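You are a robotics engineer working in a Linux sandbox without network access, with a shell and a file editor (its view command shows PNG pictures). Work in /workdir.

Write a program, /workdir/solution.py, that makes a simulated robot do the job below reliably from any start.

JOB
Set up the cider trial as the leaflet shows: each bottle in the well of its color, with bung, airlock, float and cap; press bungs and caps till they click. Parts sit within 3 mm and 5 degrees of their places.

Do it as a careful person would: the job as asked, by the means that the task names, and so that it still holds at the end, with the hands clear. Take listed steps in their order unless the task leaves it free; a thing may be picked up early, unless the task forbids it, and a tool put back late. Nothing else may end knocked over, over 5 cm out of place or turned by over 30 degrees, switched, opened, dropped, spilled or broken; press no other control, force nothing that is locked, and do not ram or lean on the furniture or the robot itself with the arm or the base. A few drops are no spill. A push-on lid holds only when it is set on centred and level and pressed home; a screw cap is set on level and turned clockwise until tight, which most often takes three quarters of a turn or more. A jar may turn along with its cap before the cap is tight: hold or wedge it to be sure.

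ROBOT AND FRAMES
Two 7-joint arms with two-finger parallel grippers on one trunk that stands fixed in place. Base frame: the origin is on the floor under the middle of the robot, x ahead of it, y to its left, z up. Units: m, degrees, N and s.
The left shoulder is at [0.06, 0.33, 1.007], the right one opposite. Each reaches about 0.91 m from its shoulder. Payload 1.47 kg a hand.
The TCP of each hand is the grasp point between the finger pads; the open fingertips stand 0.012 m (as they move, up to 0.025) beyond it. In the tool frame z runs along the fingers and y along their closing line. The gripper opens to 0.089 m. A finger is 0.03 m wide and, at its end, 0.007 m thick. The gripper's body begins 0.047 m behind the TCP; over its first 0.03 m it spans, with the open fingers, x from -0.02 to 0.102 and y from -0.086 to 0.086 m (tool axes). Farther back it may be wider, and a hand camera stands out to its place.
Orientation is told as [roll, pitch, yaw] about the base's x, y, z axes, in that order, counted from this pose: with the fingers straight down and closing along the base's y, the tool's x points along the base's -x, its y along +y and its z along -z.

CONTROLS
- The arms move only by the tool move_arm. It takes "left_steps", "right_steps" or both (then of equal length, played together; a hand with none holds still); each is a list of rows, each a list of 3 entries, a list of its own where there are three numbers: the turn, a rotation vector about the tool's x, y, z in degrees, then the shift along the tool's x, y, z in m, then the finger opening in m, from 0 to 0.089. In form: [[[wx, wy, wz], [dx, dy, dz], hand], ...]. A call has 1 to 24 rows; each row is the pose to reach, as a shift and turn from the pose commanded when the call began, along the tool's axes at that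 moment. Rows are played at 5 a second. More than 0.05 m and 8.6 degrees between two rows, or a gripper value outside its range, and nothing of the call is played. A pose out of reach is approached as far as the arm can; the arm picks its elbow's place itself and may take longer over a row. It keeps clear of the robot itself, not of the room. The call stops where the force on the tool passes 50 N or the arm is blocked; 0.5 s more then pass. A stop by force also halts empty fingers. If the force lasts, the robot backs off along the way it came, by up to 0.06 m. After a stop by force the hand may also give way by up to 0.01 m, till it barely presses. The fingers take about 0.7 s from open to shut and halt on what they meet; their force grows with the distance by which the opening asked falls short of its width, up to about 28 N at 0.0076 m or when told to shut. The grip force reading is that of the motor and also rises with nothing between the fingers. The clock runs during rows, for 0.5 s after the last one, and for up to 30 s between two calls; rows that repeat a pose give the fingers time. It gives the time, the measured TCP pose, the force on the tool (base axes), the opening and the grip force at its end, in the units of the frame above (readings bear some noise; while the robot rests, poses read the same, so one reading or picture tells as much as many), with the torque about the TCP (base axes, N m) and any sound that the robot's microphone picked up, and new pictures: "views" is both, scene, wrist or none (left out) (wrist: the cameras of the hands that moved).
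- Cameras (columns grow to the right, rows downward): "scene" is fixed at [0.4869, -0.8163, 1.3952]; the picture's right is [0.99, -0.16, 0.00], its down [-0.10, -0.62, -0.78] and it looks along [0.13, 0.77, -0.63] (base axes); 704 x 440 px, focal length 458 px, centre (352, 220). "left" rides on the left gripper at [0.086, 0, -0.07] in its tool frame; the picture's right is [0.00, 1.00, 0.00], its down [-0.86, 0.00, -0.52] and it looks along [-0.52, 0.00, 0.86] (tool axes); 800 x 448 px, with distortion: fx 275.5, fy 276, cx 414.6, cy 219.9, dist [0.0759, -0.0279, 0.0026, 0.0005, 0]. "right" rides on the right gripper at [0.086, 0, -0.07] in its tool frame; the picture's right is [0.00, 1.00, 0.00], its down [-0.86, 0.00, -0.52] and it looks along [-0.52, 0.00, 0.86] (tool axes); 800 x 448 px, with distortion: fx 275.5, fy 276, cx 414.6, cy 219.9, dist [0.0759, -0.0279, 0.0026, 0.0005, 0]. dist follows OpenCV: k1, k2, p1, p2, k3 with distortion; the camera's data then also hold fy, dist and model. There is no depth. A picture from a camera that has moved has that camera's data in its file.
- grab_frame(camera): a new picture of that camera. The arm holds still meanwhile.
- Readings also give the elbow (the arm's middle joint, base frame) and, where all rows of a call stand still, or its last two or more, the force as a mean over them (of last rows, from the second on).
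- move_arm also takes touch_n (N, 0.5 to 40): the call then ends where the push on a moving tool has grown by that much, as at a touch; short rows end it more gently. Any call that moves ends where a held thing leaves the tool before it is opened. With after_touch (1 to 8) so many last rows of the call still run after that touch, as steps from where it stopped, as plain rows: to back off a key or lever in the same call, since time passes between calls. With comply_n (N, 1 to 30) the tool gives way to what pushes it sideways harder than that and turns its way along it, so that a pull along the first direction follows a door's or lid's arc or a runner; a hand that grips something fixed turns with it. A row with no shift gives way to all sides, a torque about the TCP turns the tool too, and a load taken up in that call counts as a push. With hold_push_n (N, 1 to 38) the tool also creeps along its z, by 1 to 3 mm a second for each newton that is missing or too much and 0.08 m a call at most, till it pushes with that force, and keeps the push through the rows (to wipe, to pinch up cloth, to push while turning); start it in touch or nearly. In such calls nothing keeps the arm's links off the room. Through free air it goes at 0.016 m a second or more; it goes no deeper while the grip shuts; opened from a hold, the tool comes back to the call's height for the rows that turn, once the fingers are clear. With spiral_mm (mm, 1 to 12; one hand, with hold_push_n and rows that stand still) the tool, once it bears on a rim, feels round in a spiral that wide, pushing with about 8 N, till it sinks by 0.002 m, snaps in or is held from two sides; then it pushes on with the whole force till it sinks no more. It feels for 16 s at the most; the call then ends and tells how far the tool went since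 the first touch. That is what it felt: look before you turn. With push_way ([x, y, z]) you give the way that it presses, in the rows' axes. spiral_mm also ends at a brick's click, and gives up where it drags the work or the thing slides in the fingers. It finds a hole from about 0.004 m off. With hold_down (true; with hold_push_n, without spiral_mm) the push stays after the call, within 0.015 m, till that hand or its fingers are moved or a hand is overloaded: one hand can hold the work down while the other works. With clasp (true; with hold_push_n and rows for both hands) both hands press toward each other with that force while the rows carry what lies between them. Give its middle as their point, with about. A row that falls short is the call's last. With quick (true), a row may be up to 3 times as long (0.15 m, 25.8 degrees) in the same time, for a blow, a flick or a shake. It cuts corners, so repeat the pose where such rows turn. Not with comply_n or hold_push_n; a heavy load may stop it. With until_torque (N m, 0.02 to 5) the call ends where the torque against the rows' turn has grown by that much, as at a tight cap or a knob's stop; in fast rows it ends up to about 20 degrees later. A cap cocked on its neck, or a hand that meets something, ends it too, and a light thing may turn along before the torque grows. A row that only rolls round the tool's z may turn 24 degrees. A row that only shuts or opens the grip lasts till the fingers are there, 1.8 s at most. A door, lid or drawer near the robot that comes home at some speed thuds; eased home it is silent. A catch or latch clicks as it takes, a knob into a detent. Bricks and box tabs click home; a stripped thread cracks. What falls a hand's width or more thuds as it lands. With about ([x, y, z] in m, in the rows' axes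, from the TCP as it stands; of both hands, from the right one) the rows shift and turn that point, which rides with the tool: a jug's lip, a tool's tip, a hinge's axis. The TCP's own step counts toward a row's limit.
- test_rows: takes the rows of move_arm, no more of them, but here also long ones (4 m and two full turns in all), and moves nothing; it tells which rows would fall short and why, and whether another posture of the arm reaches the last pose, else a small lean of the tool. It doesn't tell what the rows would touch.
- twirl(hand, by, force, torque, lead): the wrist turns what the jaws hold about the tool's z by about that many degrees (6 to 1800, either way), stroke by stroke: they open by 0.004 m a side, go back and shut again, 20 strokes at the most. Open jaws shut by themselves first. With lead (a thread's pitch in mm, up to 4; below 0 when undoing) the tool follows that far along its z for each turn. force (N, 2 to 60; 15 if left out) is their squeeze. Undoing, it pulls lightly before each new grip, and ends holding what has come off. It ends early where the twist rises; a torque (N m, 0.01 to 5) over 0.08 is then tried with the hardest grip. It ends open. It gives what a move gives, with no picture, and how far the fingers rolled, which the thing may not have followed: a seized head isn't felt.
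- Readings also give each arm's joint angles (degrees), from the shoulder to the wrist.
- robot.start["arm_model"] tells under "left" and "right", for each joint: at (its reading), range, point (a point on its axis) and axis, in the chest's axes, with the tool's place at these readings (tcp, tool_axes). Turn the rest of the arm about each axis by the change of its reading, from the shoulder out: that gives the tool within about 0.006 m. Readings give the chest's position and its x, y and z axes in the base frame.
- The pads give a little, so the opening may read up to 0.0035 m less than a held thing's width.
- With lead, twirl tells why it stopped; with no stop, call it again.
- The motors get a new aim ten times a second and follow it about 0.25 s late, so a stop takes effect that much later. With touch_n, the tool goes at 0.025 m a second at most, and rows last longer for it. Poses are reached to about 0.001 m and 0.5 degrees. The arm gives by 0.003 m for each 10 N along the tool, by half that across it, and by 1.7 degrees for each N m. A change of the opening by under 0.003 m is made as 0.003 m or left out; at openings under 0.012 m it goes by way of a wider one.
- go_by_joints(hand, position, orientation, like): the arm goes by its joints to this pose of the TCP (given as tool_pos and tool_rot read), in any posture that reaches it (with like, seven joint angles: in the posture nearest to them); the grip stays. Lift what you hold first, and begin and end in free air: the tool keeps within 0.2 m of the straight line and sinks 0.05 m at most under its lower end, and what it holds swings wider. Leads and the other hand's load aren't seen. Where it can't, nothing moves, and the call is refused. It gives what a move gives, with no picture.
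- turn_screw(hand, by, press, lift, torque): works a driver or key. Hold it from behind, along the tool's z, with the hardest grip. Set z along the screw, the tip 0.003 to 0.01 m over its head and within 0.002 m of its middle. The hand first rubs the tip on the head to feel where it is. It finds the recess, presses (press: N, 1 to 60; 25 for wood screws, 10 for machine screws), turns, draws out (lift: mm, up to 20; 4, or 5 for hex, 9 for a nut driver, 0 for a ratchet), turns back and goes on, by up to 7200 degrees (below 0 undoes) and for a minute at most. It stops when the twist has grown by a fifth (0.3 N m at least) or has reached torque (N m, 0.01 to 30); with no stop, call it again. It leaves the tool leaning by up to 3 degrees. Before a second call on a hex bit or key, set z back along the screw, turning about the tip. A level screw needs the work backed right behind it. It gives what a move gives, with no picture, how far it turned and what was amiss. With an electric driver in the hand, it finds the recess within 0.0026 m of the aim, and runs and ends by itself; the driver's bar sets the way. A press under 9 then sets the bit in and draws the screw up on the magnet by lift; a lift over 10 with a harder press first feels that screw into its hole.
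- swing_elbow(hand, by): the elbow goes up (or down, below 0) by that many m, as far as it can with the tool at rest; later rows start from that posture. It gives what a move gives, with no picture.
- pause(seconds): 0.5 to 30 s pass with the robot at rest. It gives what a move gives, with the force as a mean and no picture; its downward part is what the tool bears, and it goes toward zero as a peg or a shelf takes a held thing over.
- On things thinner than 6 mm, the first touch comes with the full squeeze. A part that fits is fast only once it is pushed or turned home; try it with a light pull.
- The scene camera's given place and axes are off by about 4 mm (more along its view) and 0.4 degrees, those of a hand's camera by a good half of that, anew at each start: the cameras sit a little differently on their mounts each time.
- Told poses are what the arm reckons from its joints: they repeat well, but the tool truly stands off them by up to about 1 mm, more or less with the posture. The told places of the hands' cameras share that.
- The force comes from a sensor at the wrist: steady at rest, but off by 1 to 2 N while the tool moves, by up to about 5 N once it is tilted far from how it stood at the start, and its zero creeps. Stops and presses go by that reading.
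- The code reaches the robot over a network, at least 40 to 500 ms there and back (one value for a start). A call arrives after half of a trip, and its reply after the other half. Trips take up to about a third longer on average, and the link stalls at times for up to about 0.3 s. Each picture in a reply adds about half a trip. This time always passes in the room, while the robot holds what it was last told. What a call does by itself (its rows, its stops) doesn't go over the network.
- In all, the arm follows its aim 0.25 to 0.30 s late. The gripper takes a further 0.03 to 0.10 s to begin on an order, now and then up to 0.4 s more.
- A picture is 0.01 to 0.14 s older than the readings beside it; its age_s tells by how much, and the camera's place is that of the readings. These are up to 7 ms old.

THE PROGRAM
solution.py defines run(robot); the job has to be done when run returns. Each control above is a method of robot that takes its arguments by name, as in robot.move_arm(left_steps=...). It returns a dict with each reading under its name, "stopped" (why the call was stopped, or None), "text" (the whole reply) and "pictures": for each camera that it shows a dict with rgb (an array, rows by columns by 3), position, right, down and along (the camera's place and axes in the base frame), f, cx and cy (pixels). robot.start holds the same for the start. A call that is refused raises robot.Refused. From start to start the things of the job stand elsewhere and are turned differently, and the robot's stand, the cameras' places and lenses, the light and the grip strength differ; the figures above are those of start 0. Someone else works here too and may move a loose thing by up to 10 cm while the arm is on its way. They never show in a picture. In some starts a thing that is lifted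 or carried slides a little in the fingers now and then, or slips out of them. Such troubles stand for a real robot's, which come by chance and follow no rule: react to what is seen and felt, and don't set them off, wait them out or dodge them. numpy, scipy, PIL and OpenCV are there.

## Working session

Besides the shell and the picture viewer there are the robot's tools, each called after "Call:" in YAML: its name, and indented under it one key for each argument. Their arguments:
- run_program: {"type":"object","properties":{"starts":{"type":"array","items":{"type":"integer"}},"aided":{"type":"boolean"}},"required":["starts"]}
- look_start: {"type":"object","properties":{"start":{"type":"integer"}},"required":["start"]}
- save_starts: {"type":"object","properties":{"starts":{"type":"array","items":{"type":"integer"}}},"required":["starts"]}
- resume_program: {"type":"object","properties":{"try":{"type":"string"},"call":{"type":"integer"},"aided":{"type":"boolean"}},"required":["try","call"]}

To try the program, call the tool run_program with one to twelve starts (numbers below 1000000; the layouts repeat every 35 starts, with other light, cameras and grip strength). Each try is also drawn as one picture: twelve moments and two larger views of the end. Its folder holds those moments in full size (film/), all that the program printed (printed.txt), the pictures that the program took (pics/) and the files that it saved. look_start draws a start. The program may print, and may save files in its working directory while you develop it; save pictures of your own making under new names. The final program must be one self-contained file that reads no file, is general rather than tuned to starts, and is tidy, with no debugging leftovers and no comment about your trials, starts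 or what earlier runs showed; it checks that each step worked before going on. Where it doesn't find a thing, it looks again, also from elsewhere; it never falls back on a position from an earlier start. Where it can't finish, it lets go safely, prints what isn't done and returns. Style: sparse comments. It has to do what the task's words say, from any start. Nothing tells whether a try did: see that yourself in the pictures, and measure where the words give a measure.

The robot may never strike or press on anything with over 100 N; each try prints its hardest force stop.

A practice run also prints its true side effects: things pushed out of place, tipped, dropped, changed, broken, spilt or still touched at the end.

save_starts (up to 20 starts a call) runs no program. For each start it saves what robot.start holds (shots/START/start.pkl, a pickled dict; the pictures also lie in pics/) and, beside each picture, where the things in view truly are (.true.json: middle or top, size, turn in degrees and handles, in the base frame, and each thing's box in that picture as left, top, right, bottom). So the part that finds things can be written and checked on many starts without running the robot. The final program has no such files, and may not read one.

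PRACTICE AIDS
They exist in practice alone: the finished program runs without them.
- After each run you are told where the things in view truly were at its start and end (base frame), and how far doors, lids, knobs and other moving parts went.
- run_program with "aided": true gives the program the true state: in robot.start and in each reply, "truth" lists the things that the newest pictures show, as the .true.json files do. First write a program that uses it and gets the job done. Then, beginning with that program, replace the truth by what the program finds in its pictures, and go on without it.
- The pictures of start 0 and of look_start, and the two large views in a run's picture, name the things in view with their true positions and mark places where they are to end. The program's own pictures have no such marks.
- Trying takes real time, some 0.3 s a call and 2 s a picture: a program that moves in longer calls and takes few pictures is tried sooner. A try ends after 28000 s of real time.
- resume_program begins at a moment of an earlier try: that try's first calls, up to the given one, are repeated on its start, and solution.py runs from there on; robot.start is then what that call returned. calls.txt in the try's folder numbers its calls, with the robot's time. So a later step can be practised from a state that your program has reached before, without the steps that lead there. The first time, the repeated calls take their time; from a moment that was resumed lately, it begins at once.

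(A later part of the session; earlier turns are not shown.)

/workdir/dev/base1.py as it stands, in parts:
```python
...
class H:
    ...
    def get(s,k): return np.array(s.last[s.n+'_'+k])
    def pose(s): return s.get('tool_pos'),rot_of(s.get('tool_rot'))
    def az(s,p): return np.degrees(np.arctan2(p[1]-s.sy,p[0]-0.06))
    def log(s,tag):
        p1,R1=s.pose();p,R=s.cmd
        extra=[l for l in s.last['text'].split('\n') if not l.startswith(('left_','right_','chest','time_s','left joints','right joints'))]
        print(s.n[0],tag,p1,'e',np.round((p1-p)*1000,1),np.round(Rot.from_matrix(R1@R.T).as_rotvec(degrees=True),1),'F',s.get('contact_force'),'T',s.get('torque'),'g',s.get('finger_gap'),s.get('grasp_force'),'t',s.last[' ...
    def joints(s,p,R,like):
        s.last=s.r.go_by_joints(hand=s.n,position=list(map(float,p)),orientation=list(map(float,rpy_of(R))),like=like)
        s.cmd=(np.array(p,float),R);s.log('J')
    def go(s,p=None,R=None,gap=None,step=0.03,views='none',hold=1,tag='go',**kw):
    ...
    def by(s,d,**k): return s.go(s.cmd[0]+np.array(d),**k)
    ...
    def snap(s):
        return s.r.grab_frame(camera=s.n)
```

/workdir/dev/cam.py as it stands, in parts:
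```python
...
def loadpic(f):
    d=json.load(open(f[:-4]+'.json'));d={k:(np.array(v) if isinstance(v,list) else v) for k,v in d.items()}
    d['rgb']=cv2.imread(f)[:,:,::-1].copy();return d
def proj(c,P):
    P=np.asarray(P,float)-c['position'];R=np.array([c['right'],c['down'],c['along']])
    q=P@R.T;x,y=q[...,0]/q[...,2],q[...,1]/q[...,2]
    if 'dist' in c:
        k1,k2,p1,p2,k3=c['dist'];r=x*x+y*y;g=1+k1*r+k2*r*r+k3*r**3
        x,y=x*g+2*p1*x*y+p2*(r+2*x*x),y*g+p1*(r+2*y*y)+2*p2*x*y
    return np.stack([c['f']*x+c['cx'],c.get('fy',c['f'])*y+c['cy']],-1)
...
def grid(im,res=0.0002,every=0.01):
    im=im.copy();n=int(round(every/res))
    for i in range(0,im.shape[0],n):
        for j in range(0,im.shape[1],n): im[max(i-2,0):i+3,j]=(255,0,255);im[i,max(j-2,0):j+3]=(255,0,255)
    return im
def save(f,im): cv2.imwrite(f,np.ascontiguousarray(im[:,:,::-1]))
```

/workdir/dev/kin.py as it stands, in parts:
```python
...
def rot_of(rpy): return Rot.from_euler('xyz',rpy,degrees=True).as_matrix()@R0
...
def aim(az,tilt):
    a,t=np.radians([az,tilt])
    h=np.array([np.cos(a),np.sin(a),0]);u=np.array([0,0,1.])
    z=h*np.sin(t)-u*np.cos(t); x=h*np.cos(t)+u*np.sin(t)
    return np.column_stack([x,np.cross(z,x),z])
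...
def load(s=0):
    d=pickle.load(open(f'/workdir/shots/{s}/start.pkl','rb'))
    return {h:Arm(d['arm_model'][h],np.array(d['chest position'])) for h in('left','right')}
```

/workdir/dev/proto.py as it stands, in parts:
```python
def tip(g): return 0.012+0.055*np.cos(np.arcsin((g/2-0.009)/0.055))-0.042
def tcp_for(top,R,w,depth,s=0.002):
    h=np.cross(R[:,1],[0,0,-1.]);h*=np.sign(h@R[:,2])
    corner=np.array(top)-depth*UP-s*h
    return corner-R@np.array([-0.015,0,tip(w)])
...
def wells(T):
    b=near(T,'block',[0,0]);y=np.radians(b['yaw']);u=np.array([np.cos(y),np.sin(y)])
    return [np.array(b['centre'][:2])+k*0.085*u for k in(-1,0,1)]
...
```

Call:
resume_program:
  try: "009_start3"
  call: 144
  aided: true

```text
start 3: the program ran to its end; ended at 313 s after 53 calls; force stops 0; side effects: trial cap0 is still touched; picture: runs/015_start3/film.png
truly, at the start (base frame, m): soapstone block middle [0.742, -0.037, 0.757], turned -95.0 degrees; red label bottle middle [0.681, 0.352, 0.815], turned -83.0 degrees; airlock middle [0.596, -0.28, 0.789], turned -96.0 degrees; airlock float middle [0.589, -0.345, 0.769], turned -96.0 degrees; yellow label bottle middle [0.77, 0.364, 0.815], turned -83.0 degrees; airlock middle [0.686, -0.29, 0.789], turned -96.0 degrees; airlock float middle [0.678, -0.355, 0.769], turned -96.0 degrees; green label bottle middle [0.592, 0.34, 0.815], turned -83.0 degrees; airlock middle [0.775, -0.3, 0.789], turned -96.0 degrees; airlock float middle [0.768, -0.365, 0.769], turned -96.0 degrees; rubber bung middle [0.604, 0.246, 0.762], turned -83.0 degrees; dust cap middle [0.582, -0.41, 0.754], turned -96.0 degrees; rubber bung middle [0.694, 0.258, 0.762], turned -83.0 degrees; dust cap middle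 [0.671, -0.42, 0.754], turned -96.0 degrees; rubber bung middle [0.783, 0.27, 0.762], turned -83.0 degrees; dust cap middle [0.76, -0.43, 0.754], turned -96.0 degrees
truly, at the end (base frame, m): soapstone block middle [0.742, -0.037, 0.757], turned -95.0 degrees; red label bottle middle [0.681, 0.352, 0.815], turned -83.0 degrees; airlock middle [0.743, -0.037, 0.912], turned -75.0 degrees; airlock float middle [0.744, -0.038, 0.92], turned -69.0 degrees; yellow label bottle middle [0.77, 0.364, 0.815], turned -83.0 degrees; airlock middle [0.686, -0.291, 0.789], turned -96.0 degrees; airlock float middle [0.679, -0.355, 0.769], turned -96.0 degrees; green label bottle middle [0.742, -0.037, 0.816], turned -111.0 degrees; airlock middle [0.775, -0.3, 0.789], turned -96.0 degrees; airlock float middle [0.768, -0.365, 0.769], turned -96.0 degrees; rubber bung middle [0.743, -0.037, 0.882], turned -104.0 degrees; dust cap middle [0.744, -0.042, 0.963], turned -61.0 degrees; rubber bung middle [0.694, 0.258, 0.762], turned -83.0 degrees; dust cap middle [0.672, -0.421, 0.754], turned -96.0 degrees; rubber bung middle [0.783, 0.27, 0.762], turned -83.0 degrees; dust cap middle [0.761, -0.431, 0.754], turned -96.0 degrees
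cap 0 +u from [0.743, -0.038, 0.962] 0 to [0.743, -0.038, 0.95] 0 sank 11.5 F [-0.2  0.4  4.5] None
cap 1 +u from [0.744, -0.038, 0.962] 0 to [0.744, -0.037, 0.95] 0 sank 11.4 F [-1.  -0.3  4.5] None
cap 1 -u from [0.741, -0.039, 0.962] 0 to [0.742, -0.038, 0.95] 0 sank 11.4 F [0.3 0.4 4.5] None
cap 1 +v from [0.742, -0.038, 0.962] 0 to [0.743, -0.037, 0.95] 0 sank 11.4 F [-0.7 -0.3  4.9] None
cap 1 -v from [0.743, -0.039, 0.962] 0 to [0.743, -0.039, 0.95] 0 sank 11.4 F [-0.1  0.6  4.3] None
cap 2 +u from [0.744, -0.038, 0.962] 0 to [0.744, -0.037, 0.951] 0 sank 11.5 F [-1.1 -0.2  4.3] None
cap 2 -u from [0.741, -0.04, 0.962] 0 to [0.741, -0.039, 0.953] 11 sank 9.3 F [0.2 0.2 5.8] None
cap 2 +v from [0.742, -0.037, 0.962] 10 to [0.742, -0.037, 0.952] 6 sank 10.7 F [-0.3 -1.1  5.4] None
cap 2 -v from [0.743, -0.04, 0.963] 5 to [0.744, -0.04, 0.957] 1 sank 5.4 F [-1.8 -0.1  9.4] None
cap 3 +u from [0.745, -0.037, 0.963] 1 to [0.745, -0.036, 0.953] 12 sank 9.3 F [-0.8  0.6  6.5] None
cap 3 -u from [0.74, -0.04, 0.963] 13 to [0.741, -0.039, 0.957] 1 sank 5.8 F [-1.3 -0.4  9.3] None
cap 3 +v from [0.742, -0.036, 0.963] 2 to [0.743, -0.036, 0.957] 3 sank 5.9 F [-1.6 -1.2  9.5] None
cap 3 -v from [0.744, -0.041, 0.964] 2 to [0.745, -0.04, 0.957] 1 sank 6.0 F [-2.1 -0.6  9. ] None
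cap 4 +u from [0.746, -0.037, 0.963] 1 to [0.747, -0.036, 0.955] 7 sank 7.8 F [-0.9  0.5  7.7] None
cap 4 -u from [0.739, -0.041, 0.963] 8 to [0.74, -0.04, 0.957] 2 sank 5.9 F [-1.  -0.9  9.1] None
cap 4 +v from [0.741, -0.035, 0.964] 2 to [0.742, -0.035, 0.957] 1 sank 6.3 F [-1.  -0.5  8.5] None
cap 4 -v from [0.744, -0.043, 0.963] 1 to [0.745, -0.041, 0.958] 1 sank 5.7 F [-1.7 -0.2  9.4] None
```

```bash
cd /workdir/dev
cat > m2.py <<'E'
from cam import *
from kin import *
def plane(c,p,R,a,b,ra,rb,res=0.0005):
    A,B=np.meshgrid(np.arange(*ra,res),np.arange(*rb,res))
    uv=proj(c,p+A[...,None]*R[:,a]+B[...,None]*R[:,b]).astype(np.float32)
    im=cv2.remap(c['rgb'],uv[...,0],uv[...,1],cv2.INTER_CUBIC)
    return grid((255*(im/255.)**0.7).astype(np.uint8),res,0.02)
c=loadpic('../runs/005_start0/pics/065_left.png')
i1=plane(c,np.array([0.69,-0.2,0.9]),aim(0,50),2,0,(-0.32,0.04),(-0.14,0.14))
d=pickle.load(open('../shots/7/start.pkl','rb'))
d=pickle.load(open('../shots/3/start.pkl','rb'))
i2=plane(d['pictures']['scene'],np.array(d['right_tool_pos']),rot_of(d['right_tool_rot']),2,0,(-0.32,0.04),(-0.14,0.14))
save('../pics/t.png',np.hstack([i1,i2]))
E
python3 m2.py
```

```text
(no output)
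```

View /workdir/pics/t.png

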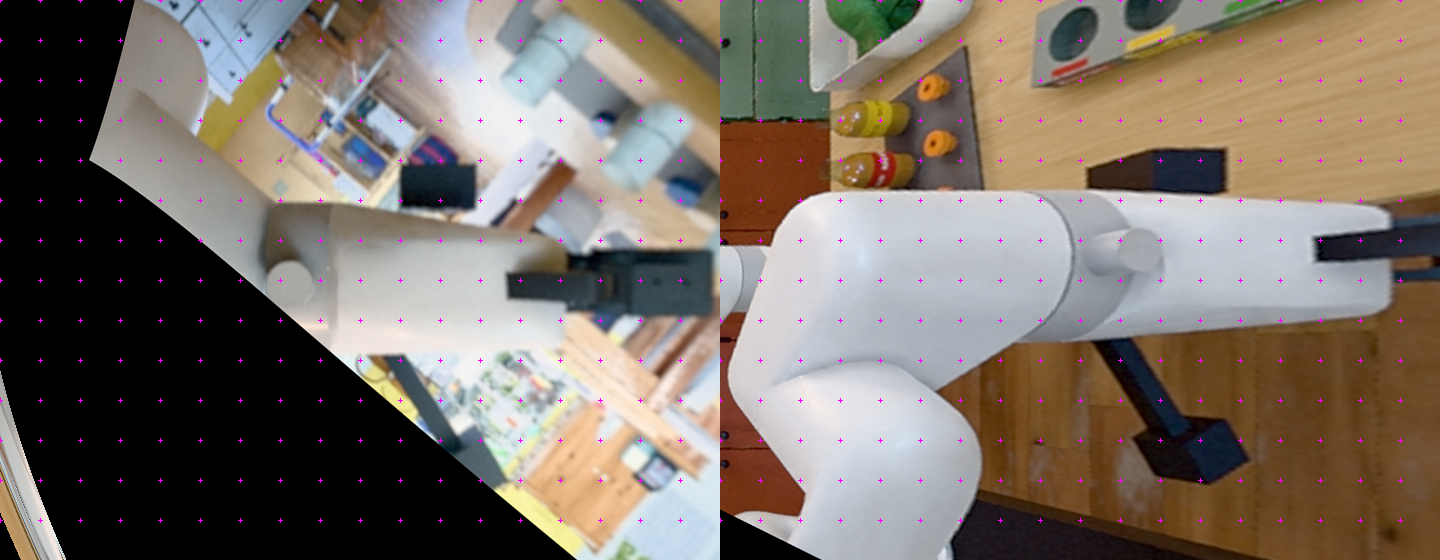

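```bash
cd /workdir/dev
cat > aid1.py <<'E'
LOG=[]
class Spy:
    def __init__(s,r): s.r=r;s.start=r.start;s.tag='';s.truth=r.start['truth'];s.heard=''
    def __getattr__(s,k):
        f=getattr(s.r,k)
        def g(**kw):
            r=f(**kw);s.truth=r['truth']
            for l in r['text'].split('\n'):
                if l.startswith('heard'): s.heard+=l;print('      ',s.tag,l)
            e={a:b for a,b in r.items() if a not in('pictures','text')};e['call']=k;e['tag']=s.tag
            e['pics']={c:{a:b for a,b in p.items() if a!='rgb'} for c,p in r['pictures'].items()}
            for c,p in r['pictures'].items():
                fn='p%03d_%s.jpg'%(len(LOG),c);e['pics'][c]['file']=fn;cv2.imwrite(fn,p['rgb'][:,:,::-1],[1,97])
            LOG.append(e);return r
        return g
K={'bottle':(0.034,0.135,0.022,0.884),'bung':(0.036,0.028,0.011,0.896),'airlock':(0.033,0.079,0.03,0.951),'float':(0.0255,0.042,0.014,0.941),'cap':(0.039,0.012,0.0095,0.955)}
NAME={'bottle':'bottle','bung':'rubber bung','airlock':'airlock','float':'airlock float','cap':'dust cap'}
def things(T,kind): return [t for t in T if t['name'].endswith(NAME[kind])]
def nearest(T,kind,p): return min(things(T,kind),key=lambda t:np.linalg.norm(np.array(t['centre'])[:len(p)]-p))
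def topof(t): return np.array([*t['centre'][:2],t['foot_top_z'][1]])
def margin(h,p,tilt):
    t=np.radians(tilt);zw=p[2]+0.247*np.cos(t)-0.076*np.sin(t)-1.007
    return np.sqrt(0.6488**2-zw**2)+0.247*np.sin(t)+0.076*np.cos(t)-np.hypot(p[0]-0.06,p[1]-h.sy)
def tilt_for(h,pts):
    for t in (30,35,40,45):
        if min(margin(h,p,t) for p in pts)>0.022: return t
def look_tcp(top,R,height):
    return np.array(top)+height*UP-R@np.array([0.086,0,-0.07])
def run(robot):
    robot=Spy(robot)
    try: job(robot)
    finally: pickle.dump(LOG,open('log.pkl','wb'))
def job(robot):
    L,Rr=H(robot,'left'),H(robot,'right');hands=[L,Rr]
    for h in hands: h.log=lambda t:0
    def tag(t): robot.tag=t
    def park(h):
        p=np.array([0.5,h.sy*1.45,1.06]);h.go([*h.cmd[0][:2],max(h.cmd[0][2],1.03)]);h.go(p,aim(h.az(p),30),step=0.04)
    def use(h):
        o=hands[1-hands.index(h)]
        if abs(o.cmd[0][1])<0.42 or o.cmd[0][0]>0.52: park(o)
    tag('start')
    for h in hands:
        h.joints([0.58,h.sy,1.05],aim(0,30),[0,0,0,130,0,0,0])
    for h in hands:
        use(h)
        for p,t in (([0.58,h.sy,1.05],45),([0.62,h.sy*0.15,1.0],45)):
            h.go(p,aim(h.az(p),t));tag('over');h.snap()
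        W=wells(robot.truth);c=np.array([*W[1],0.775]);R=aim(h.az(c),45)
        h.go(look_tcp(c-0.05*R[:,2]*[1,1,0],R,0.18),R);tag('block');h.snap()
        h.go([*h.cmd[0][:2],1.0])
    def pick(h,kind,top,tilt,safe):
        w,ht,depth,_=K[kind];R=aim(h.az(top),tilt);op=w+0.022
        h.go([*h.cmd[0][:2],max(safe,h.cmd[0][2])])
        for i in range(4):
            p=look_tcp(top,R,0.17);tag(kind+' approach')
            if i==0: h.go([*p[:2],safe],R,gap=0.089,step=0.04)
            h.go(p,R);tag(kind+' nadir');h.snap()
            t=nearest(robot.truth,kind,top);d=np.linalg.norm(topof(t)-top);top=topof(t)
            if d>0.004: print('   MOVED',kind,round(d,3),t['centre'],t['tilt']);h.go([*h.cmd[0][:2],safe]);R=aim(h.az(top),tilt);continue
            p=tcp_for(top,R,w,depth);tag(kind+' pre')
            h.go(p+[0,0,depth+0.008],gap=op);h.snap()
            t=nearest(robot.truth,kind,top);d=np.linalg.norm(topof(t)-top);top=topof(t)
            if d>0.004: print('   MOVED late',kind,round(d,3),t['centre'],t['tilt']);continue
            tag(kind+' down');h.go(p,step=0.005);h.go(gap=0.,hold=2);tag(kind+' shut');h.snap()
            break
        def inhand():
            P,Rm=h.pose();t=nearest(robot.truth,kind,P-[0,0,ht/2]);return (1000*(np.array(t['centre'])-P)@aim(h.az(P),0)*[1,1,-1]),t['tilt']
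        ref=inhand()
        def check(tg):
            a=inhand()
            if np.abs(a[0]-ref[0]).max()>1.9 or a[1]>1: print('   SLIP',kind,tg,(a[0]-ref[0]).round(1),'tilt',a[1],'gap',h.get('finger_gap'),'t',h.last['time_s'],h.last['stopped'])
            return np.abs(a[0]-ref[0]).max()<20 and h.get('finger_gap')>0.015
        check('shut');tag(kind+' lift');h.by([0,0,0.03],step=0.01)
        if check('lift1'):
            h.go([*p[:2],safe])
            if check('lift2'): return check
        h.cmd=h.pose();tag(kind+' lost');h.snap();h.go([*p[:2],safe],gap=0.089);h.snap()
    def carry(h,kind,top,target,tilt,safe,seat):
        w,ht,depth,_=K[kind]
        for i in range(3):
            check=pick(h,kind,top,tilt,safe)
            if not check:
                t=nearest(robot.truth,kind,top);print('   LOST',t['centre'],t['tilt'],'from',top);top=topof(t)
                if t['tilt']>20: return
                continue
            R=aim(h.az(target),tilt);p=tcp_for([*target[:2],target[2]+ht],R,w,depth);tag(kind+' carry')
            back=aim(h.az(target),0)[:,0]*-0.055
            h.go([*(p+back)[:2],safe],R);ok=check('carry')
            if ok:
                h.go(p+back+[0,0,0.02]);tag(kind+' target');h.snap();ok=check('target')
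            if not ok:
                h.cmd=h.pose();tag(kind+' lost');h.snap();h.go([*h.cmd[0][:2],safe],gap=0.089);h.snap()
                t=nearest(robot.truth,kind,h.cmd[0][:2]);print('   LOST in carry',t['centre'],t['tilt']);top=topof(t)
                if t['tilt']>20: return
                continue
            break
        else: return
        if seat:
            W2=min(wells(robot.truth),key=lambda w:np.linalg.norm(w-target[:2]))
            if np.linalg.norm(W2-target[:2])>0.004: print('   BLOCK MOVED',W2,target)
            p[:2]+=W2-target[:2];target=np.array([*W2,target[2]])
        tag(kind+' above');h.go(p+[0,0,0.02]);h.go(p+[0,0,0.005]);check('above')
        t=nearest(robot.truth,kind,p-[0,0,ht/2]);d=target[:2]-t['centre'][:2]
        if np.linalg.norm(d)>0.0012: h.by([*d,0]);p[:2]+=d
        dz=target[2]-t['foot_top_z'][0]+0.005
        if abs(dz)>0.002: p[2]+=dz
        h.snap();f0=h.get('contact_force');tag(kind+' insert');robot.heard=''
        sink={'bottle':0.031,'bung':0.024,'airlock':0.027,'float':0.024,'cap':0.012}[kind] if seat else (0.005 if kind=='bottle' else 0.001)
        a=aim(h.az(target),0)[:,0]
        h.go(p-[0,0,sink]-a*(0.002 if kind=='bung' and seat else 0),step=0.002)
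        print('  ',kind,h.n,'tilt',tilt,'sank %.1f'%(1000*(p[2]-h.pose()[0][2])),'F',(h.get('contact_force')-f0).round(1),h.last['stopped'] or '')
        if kind!='bottle': h.go([*h.cmd[0][:2],h.pose()[0][2]-0.001])
        tag(kind+' open');h.go(gap=w+0.022,hold=2);h.go(p+[0,0,0.01+depth*0.5])
        top=topof(nearest(robot.truth,kind,[*target[:2],target[2]]))
        h.go(look_tcp(top,R,0.16),gap=0.089 if kind in('bottle','airlock','float') else h.gap);tag(kind+' placed');h.snap()
        t=nearest(robot.truth,kind,top);print('     at',t['centre'],t['tilt'],t['foot_top_z'])
        h.go([*h.cmd[0][:2],max(safe,h.cmd[0][2])])
        return topof(t)
    def press(kind,top,safe):
        h=max(hands,key=lambda h:margin(h,top,30));use(h);tilt=tilt_for(h,[top+[0,0,0.08]]);R=aim(h.az(top),tilt)
        tag(kind+' press');h.go([*h.cmd[0][:2],max(safe,h.cmd[0][2])])
        p=look_tcp(top,R,0.16);h.go([*p[:2],safe],R,gap=0.06,step=0.04);h.go(p);tag(kind+' presslook');h.snap();tag(kind+' press')
        top=topof(nearest(robot.truth,kind,top));p=tcp_for(top,R,0.0,0.0,0.0)
        h.go(p+[0,0,0.02],gap=0.,hold=2);h.go(p+[0,0,0.003]);f0=h.get('contact_force');a=aim(h.az(top),0)[:,0];out=[]
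        for i in range(14):
            F=h.get('contact_force')-f0
            h.by(np.array([F[0]*0.0002,F[1]*0.0003,-0.004])-(0.0006*a if i else 0),step=0.002)
            out.append('%.0f/%.1f/%.1f'%((h.get('contact_force')-f0)[2],(h.get('contact_force')-f0)@a,1000*(h.pose()[0][2]-p[2])))
            if robot.heard or h.last['stopped']: break
        print('   PRESS',kind,h.n,'r %.2f'%np.hypot(p[0]-.06,p[1]-h.sy),' '.join(out),h.last['stopped'] or '')
        h.go(p+[0,0,0.01],step=0.01);h.go(look_tcp(top,R,0.16),gap=0.06,hold=3);tag(kind+' pressed');h.snap()
        t=nearest(robot.truth,kind,top);print('     at',t['centre'],t['tilt'],t['foot_top_z'])
        h.go([*h.cmd[0][:2],max(safe,h.cmd[0][2])])
    T0=robot.start['truth'];W=wells(T0)
    for kind,entry,safe in (('bottle',0.775,1.04),('bung',0.884,0.96),('airlock',0.896,1.05),('float',0.951,1.03),('cap',0.951,1.01)):
        src=sorted(things(T0,kind),key=lambda t:t['centre'][0])
        for t,k in zip(src,(2,0,1) if kind in('bottle','bung') else (0,1,2)):
            print(kind,k,'t',LOG[-1]['time_s'])
            top=topof(t);target=np.array([*W[k],entry]);far=np.array([*W[k],safe])
            opts=[(tilt_for(h,[top,[*top[:2],safe],far]),i) for i,h in enumerate(hands)];opts=[o for o in opts if o[0]]
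            if not opts:
                use(L);spot=np.array([0.6,0.02,0.74]);top=carry(L,kind,top,spot,30,safe,False)
                if top is None: return
                opts=[(tilt_for(Rr,[top,far]),1)]
            tilt,i=min(opts);use(hands[i])
            top=carry(hands[i],kind,top,target,tilt,safe,True)
            if top is None: return
            if kind in('bung','cap') and not robot.heard: press(kind,top,safe)
    for h in hands: park(h)
E
cat base1.py proto.py aid1.py > ../solution.py
```

```text
(no output)
```

Call:
run_program:
  starts: [22]
  aided: true

```text
start 22: the program ran to its end; ended at 914 s after 569 calls; force stops 0; side effects: none; picture: runs/016_start22/film.png
truly, at the start (base frame, m): soapstone block middle [0.815, -0.072, 0.757], turned -79.0 degrees; red label bottle middle [0.705, 0.337, 0.815], turned -100.0 degrees; airlock middle [0.589, -0.281, 0.789], turned -90.0 degrees; airlock float middle [0.589, -0.346, 0.769], turned -90.0 degrees; yellow label bottle middle [0.793, 0.322, 0.815], turned -100.0 degrees; airlock middle [0.679, -0.281, 0.789], turned -90.0 degrees; airlock float middle [0.679, -0.346, 0.769], turned -90.0 degrees; green label bottle middle [0.616, 0.352, 0.815], turned -100.0 degrees; airlock middle [0.769, -0.282, 0.789], turned -90.0 degrees; airlock float middle [0.769, -0.347, 0.769], turned -90.0 degrees; rubber bung middle [0.6, 0.259, 0.762], turned -100.0 degrees; dust cap middle [0.589, -0.412, 0.754], turned -90.0 degrees; rubber bung middle [0.689, 0.244, 0.762], turned -100.0 degrees; dust cap middle [0.679, -0.412, 0.754], turned -90.0 degrees; rubber bung middle [0.777, 0.229, 0.762], turned -100.0 degrees; dust cap middle [0.769, -0.413, 0.754], turned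 -90.0 degrees
truly, at the end (base frame, m): soapstone block middle [0.815, -0.072, 0.757], turned -79.0 degrees; red label bottle middle [0.798, 0.011, 0.816], turned -124.0 degrees; airlock middle [0.798, 0.011, 0.912], turned -65.0 degrees; airlock float middle [0.798, 0.012, 0.92], turned -63.0 degrees; yellow label bottle middle [0.815, -0.072, 0.816], turned -146.0 degrees; airlock middle [0.815, -0.073, 0.912], turned -77.0 degrees; airlock float middle [0.815, -0.073, 0.92], turned -69.0 degrees; green label bottle middle [0.831, -0.156, 0.816], turned -152.0 degrees; airlock middle [0.831, -0.156, 0.912], turned -84.0 degrees; airlock float middle [0.83, -0.157, 0.92], turned -77.0 degrees; rubber bung middle [0.831, -0.156, 0.882], turned -134.0 degrees; dust cap middle [0.798, 0.011, 0.949], turned -56.0 degrees; rubber bung middle [0.798, 0.011, 0.882], turned -115.0 degrees; dust cap middle [0.814, -0.073, 0.949], turned -63.0 degrees; rubber bung middle [0.815, -0.072, 0.882], turned -137.0 degrees; dust cap middle [0.755, -0.332, 0.754], turned 94.0 degrees
ap
   PRESS bung right r 0.79 0/-0.2/-0.6 3/-0.5/-2.6 6/0.8/-3.5 9/0.3/-3.6 12/-0.3/-3.7 15/-2.0/-4.0 17/-0.0/-4.6 20/-1.9/-5.2 20/1.0/-8.5 
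     at [0.831, -0.156, 0.882] 1 [0.868, 0.897]
bung 0 t 335.2
   bung left tilt 35 sank 9.4 F [-2.9  0.5 11.6] 
     at [0.798, 0.011, 0.888] 1 [0.873, 0.902]
       bung press heard: snap
   PRESS bung left r 0.80 0/-0.1/0.4 3/1.0/-1.9 6/-0.9/-2.6 9/-0.3/-2.7 11/0.1/-2.7 15/-1.3/-2.9 18/-0.8/-3.4 20/-2.6/-3.6 23/-1.8/-4.0 25/-0.7/-4.4 25/2.5/-8.2 
     at [0.798, 0.011, 0.882] 0 [0.868, 0.896]
bung 1 t 408.6
   bung left tilt 30 sank -1.6 F [-1.1  0.8  4.2] 
     at [0.601, 0.021, 0.754] 0 [0.74, 0.768]
   bung right tilt 30 sank 10.4 F [-2.3 -0.3 12.6] 
     at [0.815, -0.072, 0.887] 1 [0.873, 0.901]
       bung press heard: snap
   PRESS bung right r 0.80 0/-0.2/-0.8 3/-0.7/-2.7 6/1.1/-2.7 10/-0.3/-2.8 12/-0.2/-2.9 15/-0.8/-3.4 18/-0.5/-4.1 19/-0.5/-7.4 
     at [0.815, -0.072, 0.882] 2 [0.868, 0.897]
airlock 0 t 512.0
   airlock left tilt 40 sank 21.8 F [-1.   0.4  3.9] 
     at [0.799, 0.011, 0.912] 0 [0.872, 0.951]
airlock 1 t 559.6
   airlock right tilt 35 sank 23.8 F [-1.  -0.5  3.4] 
     at [0.815, -0.073, 0.912] 1 [0.872, 0.952]
airlock 2 t 602.3
   airlock right tilt 35 sank 24.0 F [-1.1 -0.4  3.7] 
     at [0.831, -0.156, 0.912] 1 [0.872, 0.952]
float 0 t 639.0
   float right tilt 40 sank 24.2 F [-0.2  0.3  0.1] 
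     at [0.799, 0.012, 0.92] 0 [0.899, 0.941]
float 1 t 678.3
   float right tilt 35 sank 24.4 F [ 0.2 -0.5 -0.1] 
     at [0.815, -0.073, 0.92] 1 [0.899, 0.942]
float 2 t 719.1
   float right tilt 35 sank 23.8 F [0.2 0.4 0.7] 
     at [0.83, -0.157, 0.92] 1 [0.899, 0.942]
cap 0 t 757.5
   cap right tilt 40 sank 6.7 F [-1.1 -0.3  4.7] 
     at [0.798, 0.011, 0.95] 0 [0.944, 0.956]
       cap press heard: snap
   PRESS cap left r 0.80 0/-0.3/0.3 4/-0.1/-0.1 7/0.5/-0.3 10/-0.6/-0.4 12/0.1/-0.5 16/0.1/-0.7 18/0.9/-1.8 
     at [0.798, 0.011, 0.949] 0 [0.943, 0.955]
cap 1 t 828.4
   cap right tilt 35 sank 6.7 F [ 0.  -0.7  5.5] 
     at [0.815, -0.073, 0.951] 1 [0.944, 0.957]
       cap press heard: snap
   PRESS cap right r 0.80 0/-0.1/-1.1 3/0.2/-1.3 6/0.0/-1.4 9/0.2/-1.4 12/-0.3/-1.5 14/0.3/-2.7 
     at [0.814, -0.073, 0.949] 1 [0.943, 0.956]
cap 2 t 891.8
       cap carry heard: thud
   SLIP cap carry [ -17.7   -4.7 -230.3] tilt 178 gap 0.0 t 910.6 stopped in row 3 (right hand): the held thing left the tool; the commanded pose is now the measured one
   LOST in carry [0.755, -0.332, 0.754] 180
```

```bash
cd /workdir; D=$(ls -d runs/*/ | tail -1); du -sh $D; df -h . | tail -1
```

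```text
77M	runs/016_start22/
/dev/vda        252G  1.8G   80G   3% /
```

```bash
cd /workdir; ls; ls dev runs; cat dev/base1.py dev/proto.py
```

```text
dev
pics
runs
shots
solution.py
start0
tab.py
dev:
aid1.py
base0.py
base1.py
cam.py
kin.py
m1.py
m2.py
mont.py
proto.py

runs:
002_start1
004_start0
005_start0
006_start0
007_start3
008_start3
009_start3
010_start27
011_start3
012_start3
013_start3
014_start3
015_start3
016_start22
import numpy as np, cv2, pickle
from scipy.spatial.transform import Rotation as Rot
from scipy.optimize import least_squares
np.set_printoptions(suppress=True,linewidth=200)
R0=np.diag([-1.,1,-1]);UP=np.array([0,0,1.])
def rot_of(rpy): return Rot.from_euler('xyz',rpy,degrees=True).as_matrix()@R0
def rpy_of(R): return Rot.from_matrix(R@R0).as_euler('xyz',degrees=True)
def aim(az,tilt):
    a,t=np.radians([az,tilt])
    h=np.array([np.cos(a),np.sin(a),0]);u=np.array([0,0,1.])
    z=h*np.sin(t)-u*np.cos(t); x=h*np.cos(t)+u*np.sin(t)
    return np.column_stack([x,np.cross(z,x),z])
class H:
    def __init__(s,robot,name):
        s.r=robot;s.n=name;s.last=robot.start;s.gap=0.089;s.sy=0.33 if name=='left' else -0.33
        s.cmd=s.pose()
        if s.get('grasp_force')>8: s.gap=0.
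    def get(s,k): return np.array(s.last[s.n+'_'+k])
    def pose(s): return s.get('tool_pos'),rot_of(s.get('tool_rot'))
    def az(s,p): return np.degrees(np.arctan2(p[1]-s.sy,p[0]-0.06))
    def log(s,tag):
        p1,R1=s.pose();p,R=s.cmd
        extra=[l for l in s.last['text'].split('\n') if not l.startswith(('left_','right_','chest','time_s','left joints','right joints'))]
        print(s.n[0],tag,p1,'e',np.round((p1-p)*1000,1),np.round(Rot.from_matrix(R1@R.T).as_rotvec(degrees=True),1),'F',s.get('contact_force'),'T',s.get('torque'),'g',s.get('finger_gap'),s.get('grasp_force'),'t',s.last['time_s'],*extra)
    def joints(s,p,R,like):
        s.last=s.r.go_by_joints(hand=s.n,position=list(map(float,p)),orientation=list(map(float,rpy_of(R))),like=like)
        s.cmd=(np.array(p,float),R);s.log('J')
    def go(s,p=None,R=None,gap=None,step=0.03,views='none',hold=1,tag='go',**kw):
        if gap is not None: s.gap=gap
        p0,Ra=s.cmd
        if R is None: R=Ra
        if p is None: p=p0
        d=Ra.T@(np.array(p)-p0);w=Rot.from_matrix(Ra.T@R).as_rotvec(degrees=True)
        n=int(max(1,np.ceil(np.linalg.norm(d)/step),np.ceil(np.linalg.norm(w)/7)))
        n=min(n,24-hold)
        rows=[[(w*k/n).tolist(),(d*k/n).tolist(),s.gap] for k in list(range(1,n+1))+[n]*hold]
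        s.last=s.r.move_arm(**{s.n+'_steps':rows},views=views,**kw)
        s.cmd=(np.array(p,float),R)
        s.log(tag)
        if s.last['stopped'] or 'hold_push_n' in kw: s.cmd=s.pose()
        return s.last
    def by(s,d,**k): return s.go(s.cmd[0]+np.array(d),**k)
    def pause(s,t=0.5):
        s.last=s.r.pause(seconds=t);s.log('pause')
    def settle(s,p,R=None,tol=0.0004):
        if R is None: R=s.cmd[1]
        for i in range(4):
            p1,R1=s.pose()
            if np.linalg.norm(p1-p)<tol: break
            s.go(s.cmd[0]+p-p1,R@R1.T@s.cmd[1],tag='settle')
    def snap(s):
        return s.r.grab_frame(camera=s.n)
def tip(g): return 0.012+0.055*np.cos(np.arcsin((g/2-0.009)/0.055))-0.042
def tcp_for(top,R,w,depth,s=0.002):
    h=np.cross(R[:,1],[0,0,-1.]);h*=np.sign(h@R[:,2])
    corner=np.array(top)-depth*UP-s*h
    return corner-R@np.array([-0.015,0,tip(w)])
def truth(robot,h=None):
    r=robot.grab_frame(camera='scene' if h is None else h.n)
    return r['truth']
def near(T,name,p): return min([t for t in T if name in t['name']],key=lambda t:np.linalg.norm(np.array(t['centre'])[:len(p)]-p))
def show(T,name,p):
    t=near(T,name,p);print('   >>',t['name'],t['centre'],'tilt',t['tilt'],t['foot_top_z']);return t
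def wells(T):
    b=near(T,'block',[0,0]);y=np.radians(b['yaw']);u=np.array([np.cos(y),np.sin(y)])
    return [np.array(b['centre'][:2])+k*0.085*u for k in(-1,0,1)]
def pick(h,top,w,depth,tilt,op=0.02,lift=1.0):
    R=aim(h.az(top),tilt);p=tcp_for(top,R,w,depth)
    h.go([*p[:2],max(h.cmd[0][2],p[2]+0.05)],R,gap=min(w+op,0.089));h.go(p+[0,0,0.03]);h.snap();h.go(p,step=0.008)
    h.go(gap=0.,hold=2,tag='shut');h.snap()
    h.go([*p[:2],lift],tag='lift')
def push(h,name,where,fmax,step=0.003,n=20,f0=np.zeros(3)):
    for i in range(n):
        F=h.get('contact_force')-f0
        d=np.array([F[0]*0.0002,F[1]*0.0003,-step])
        h.by(d,step=0.0015,tag='push');show(h.last['truth'],name,where)
        if h.get('contact_force')[2]-f0[2]>fmax or 'click' in h.last['text']: break
```

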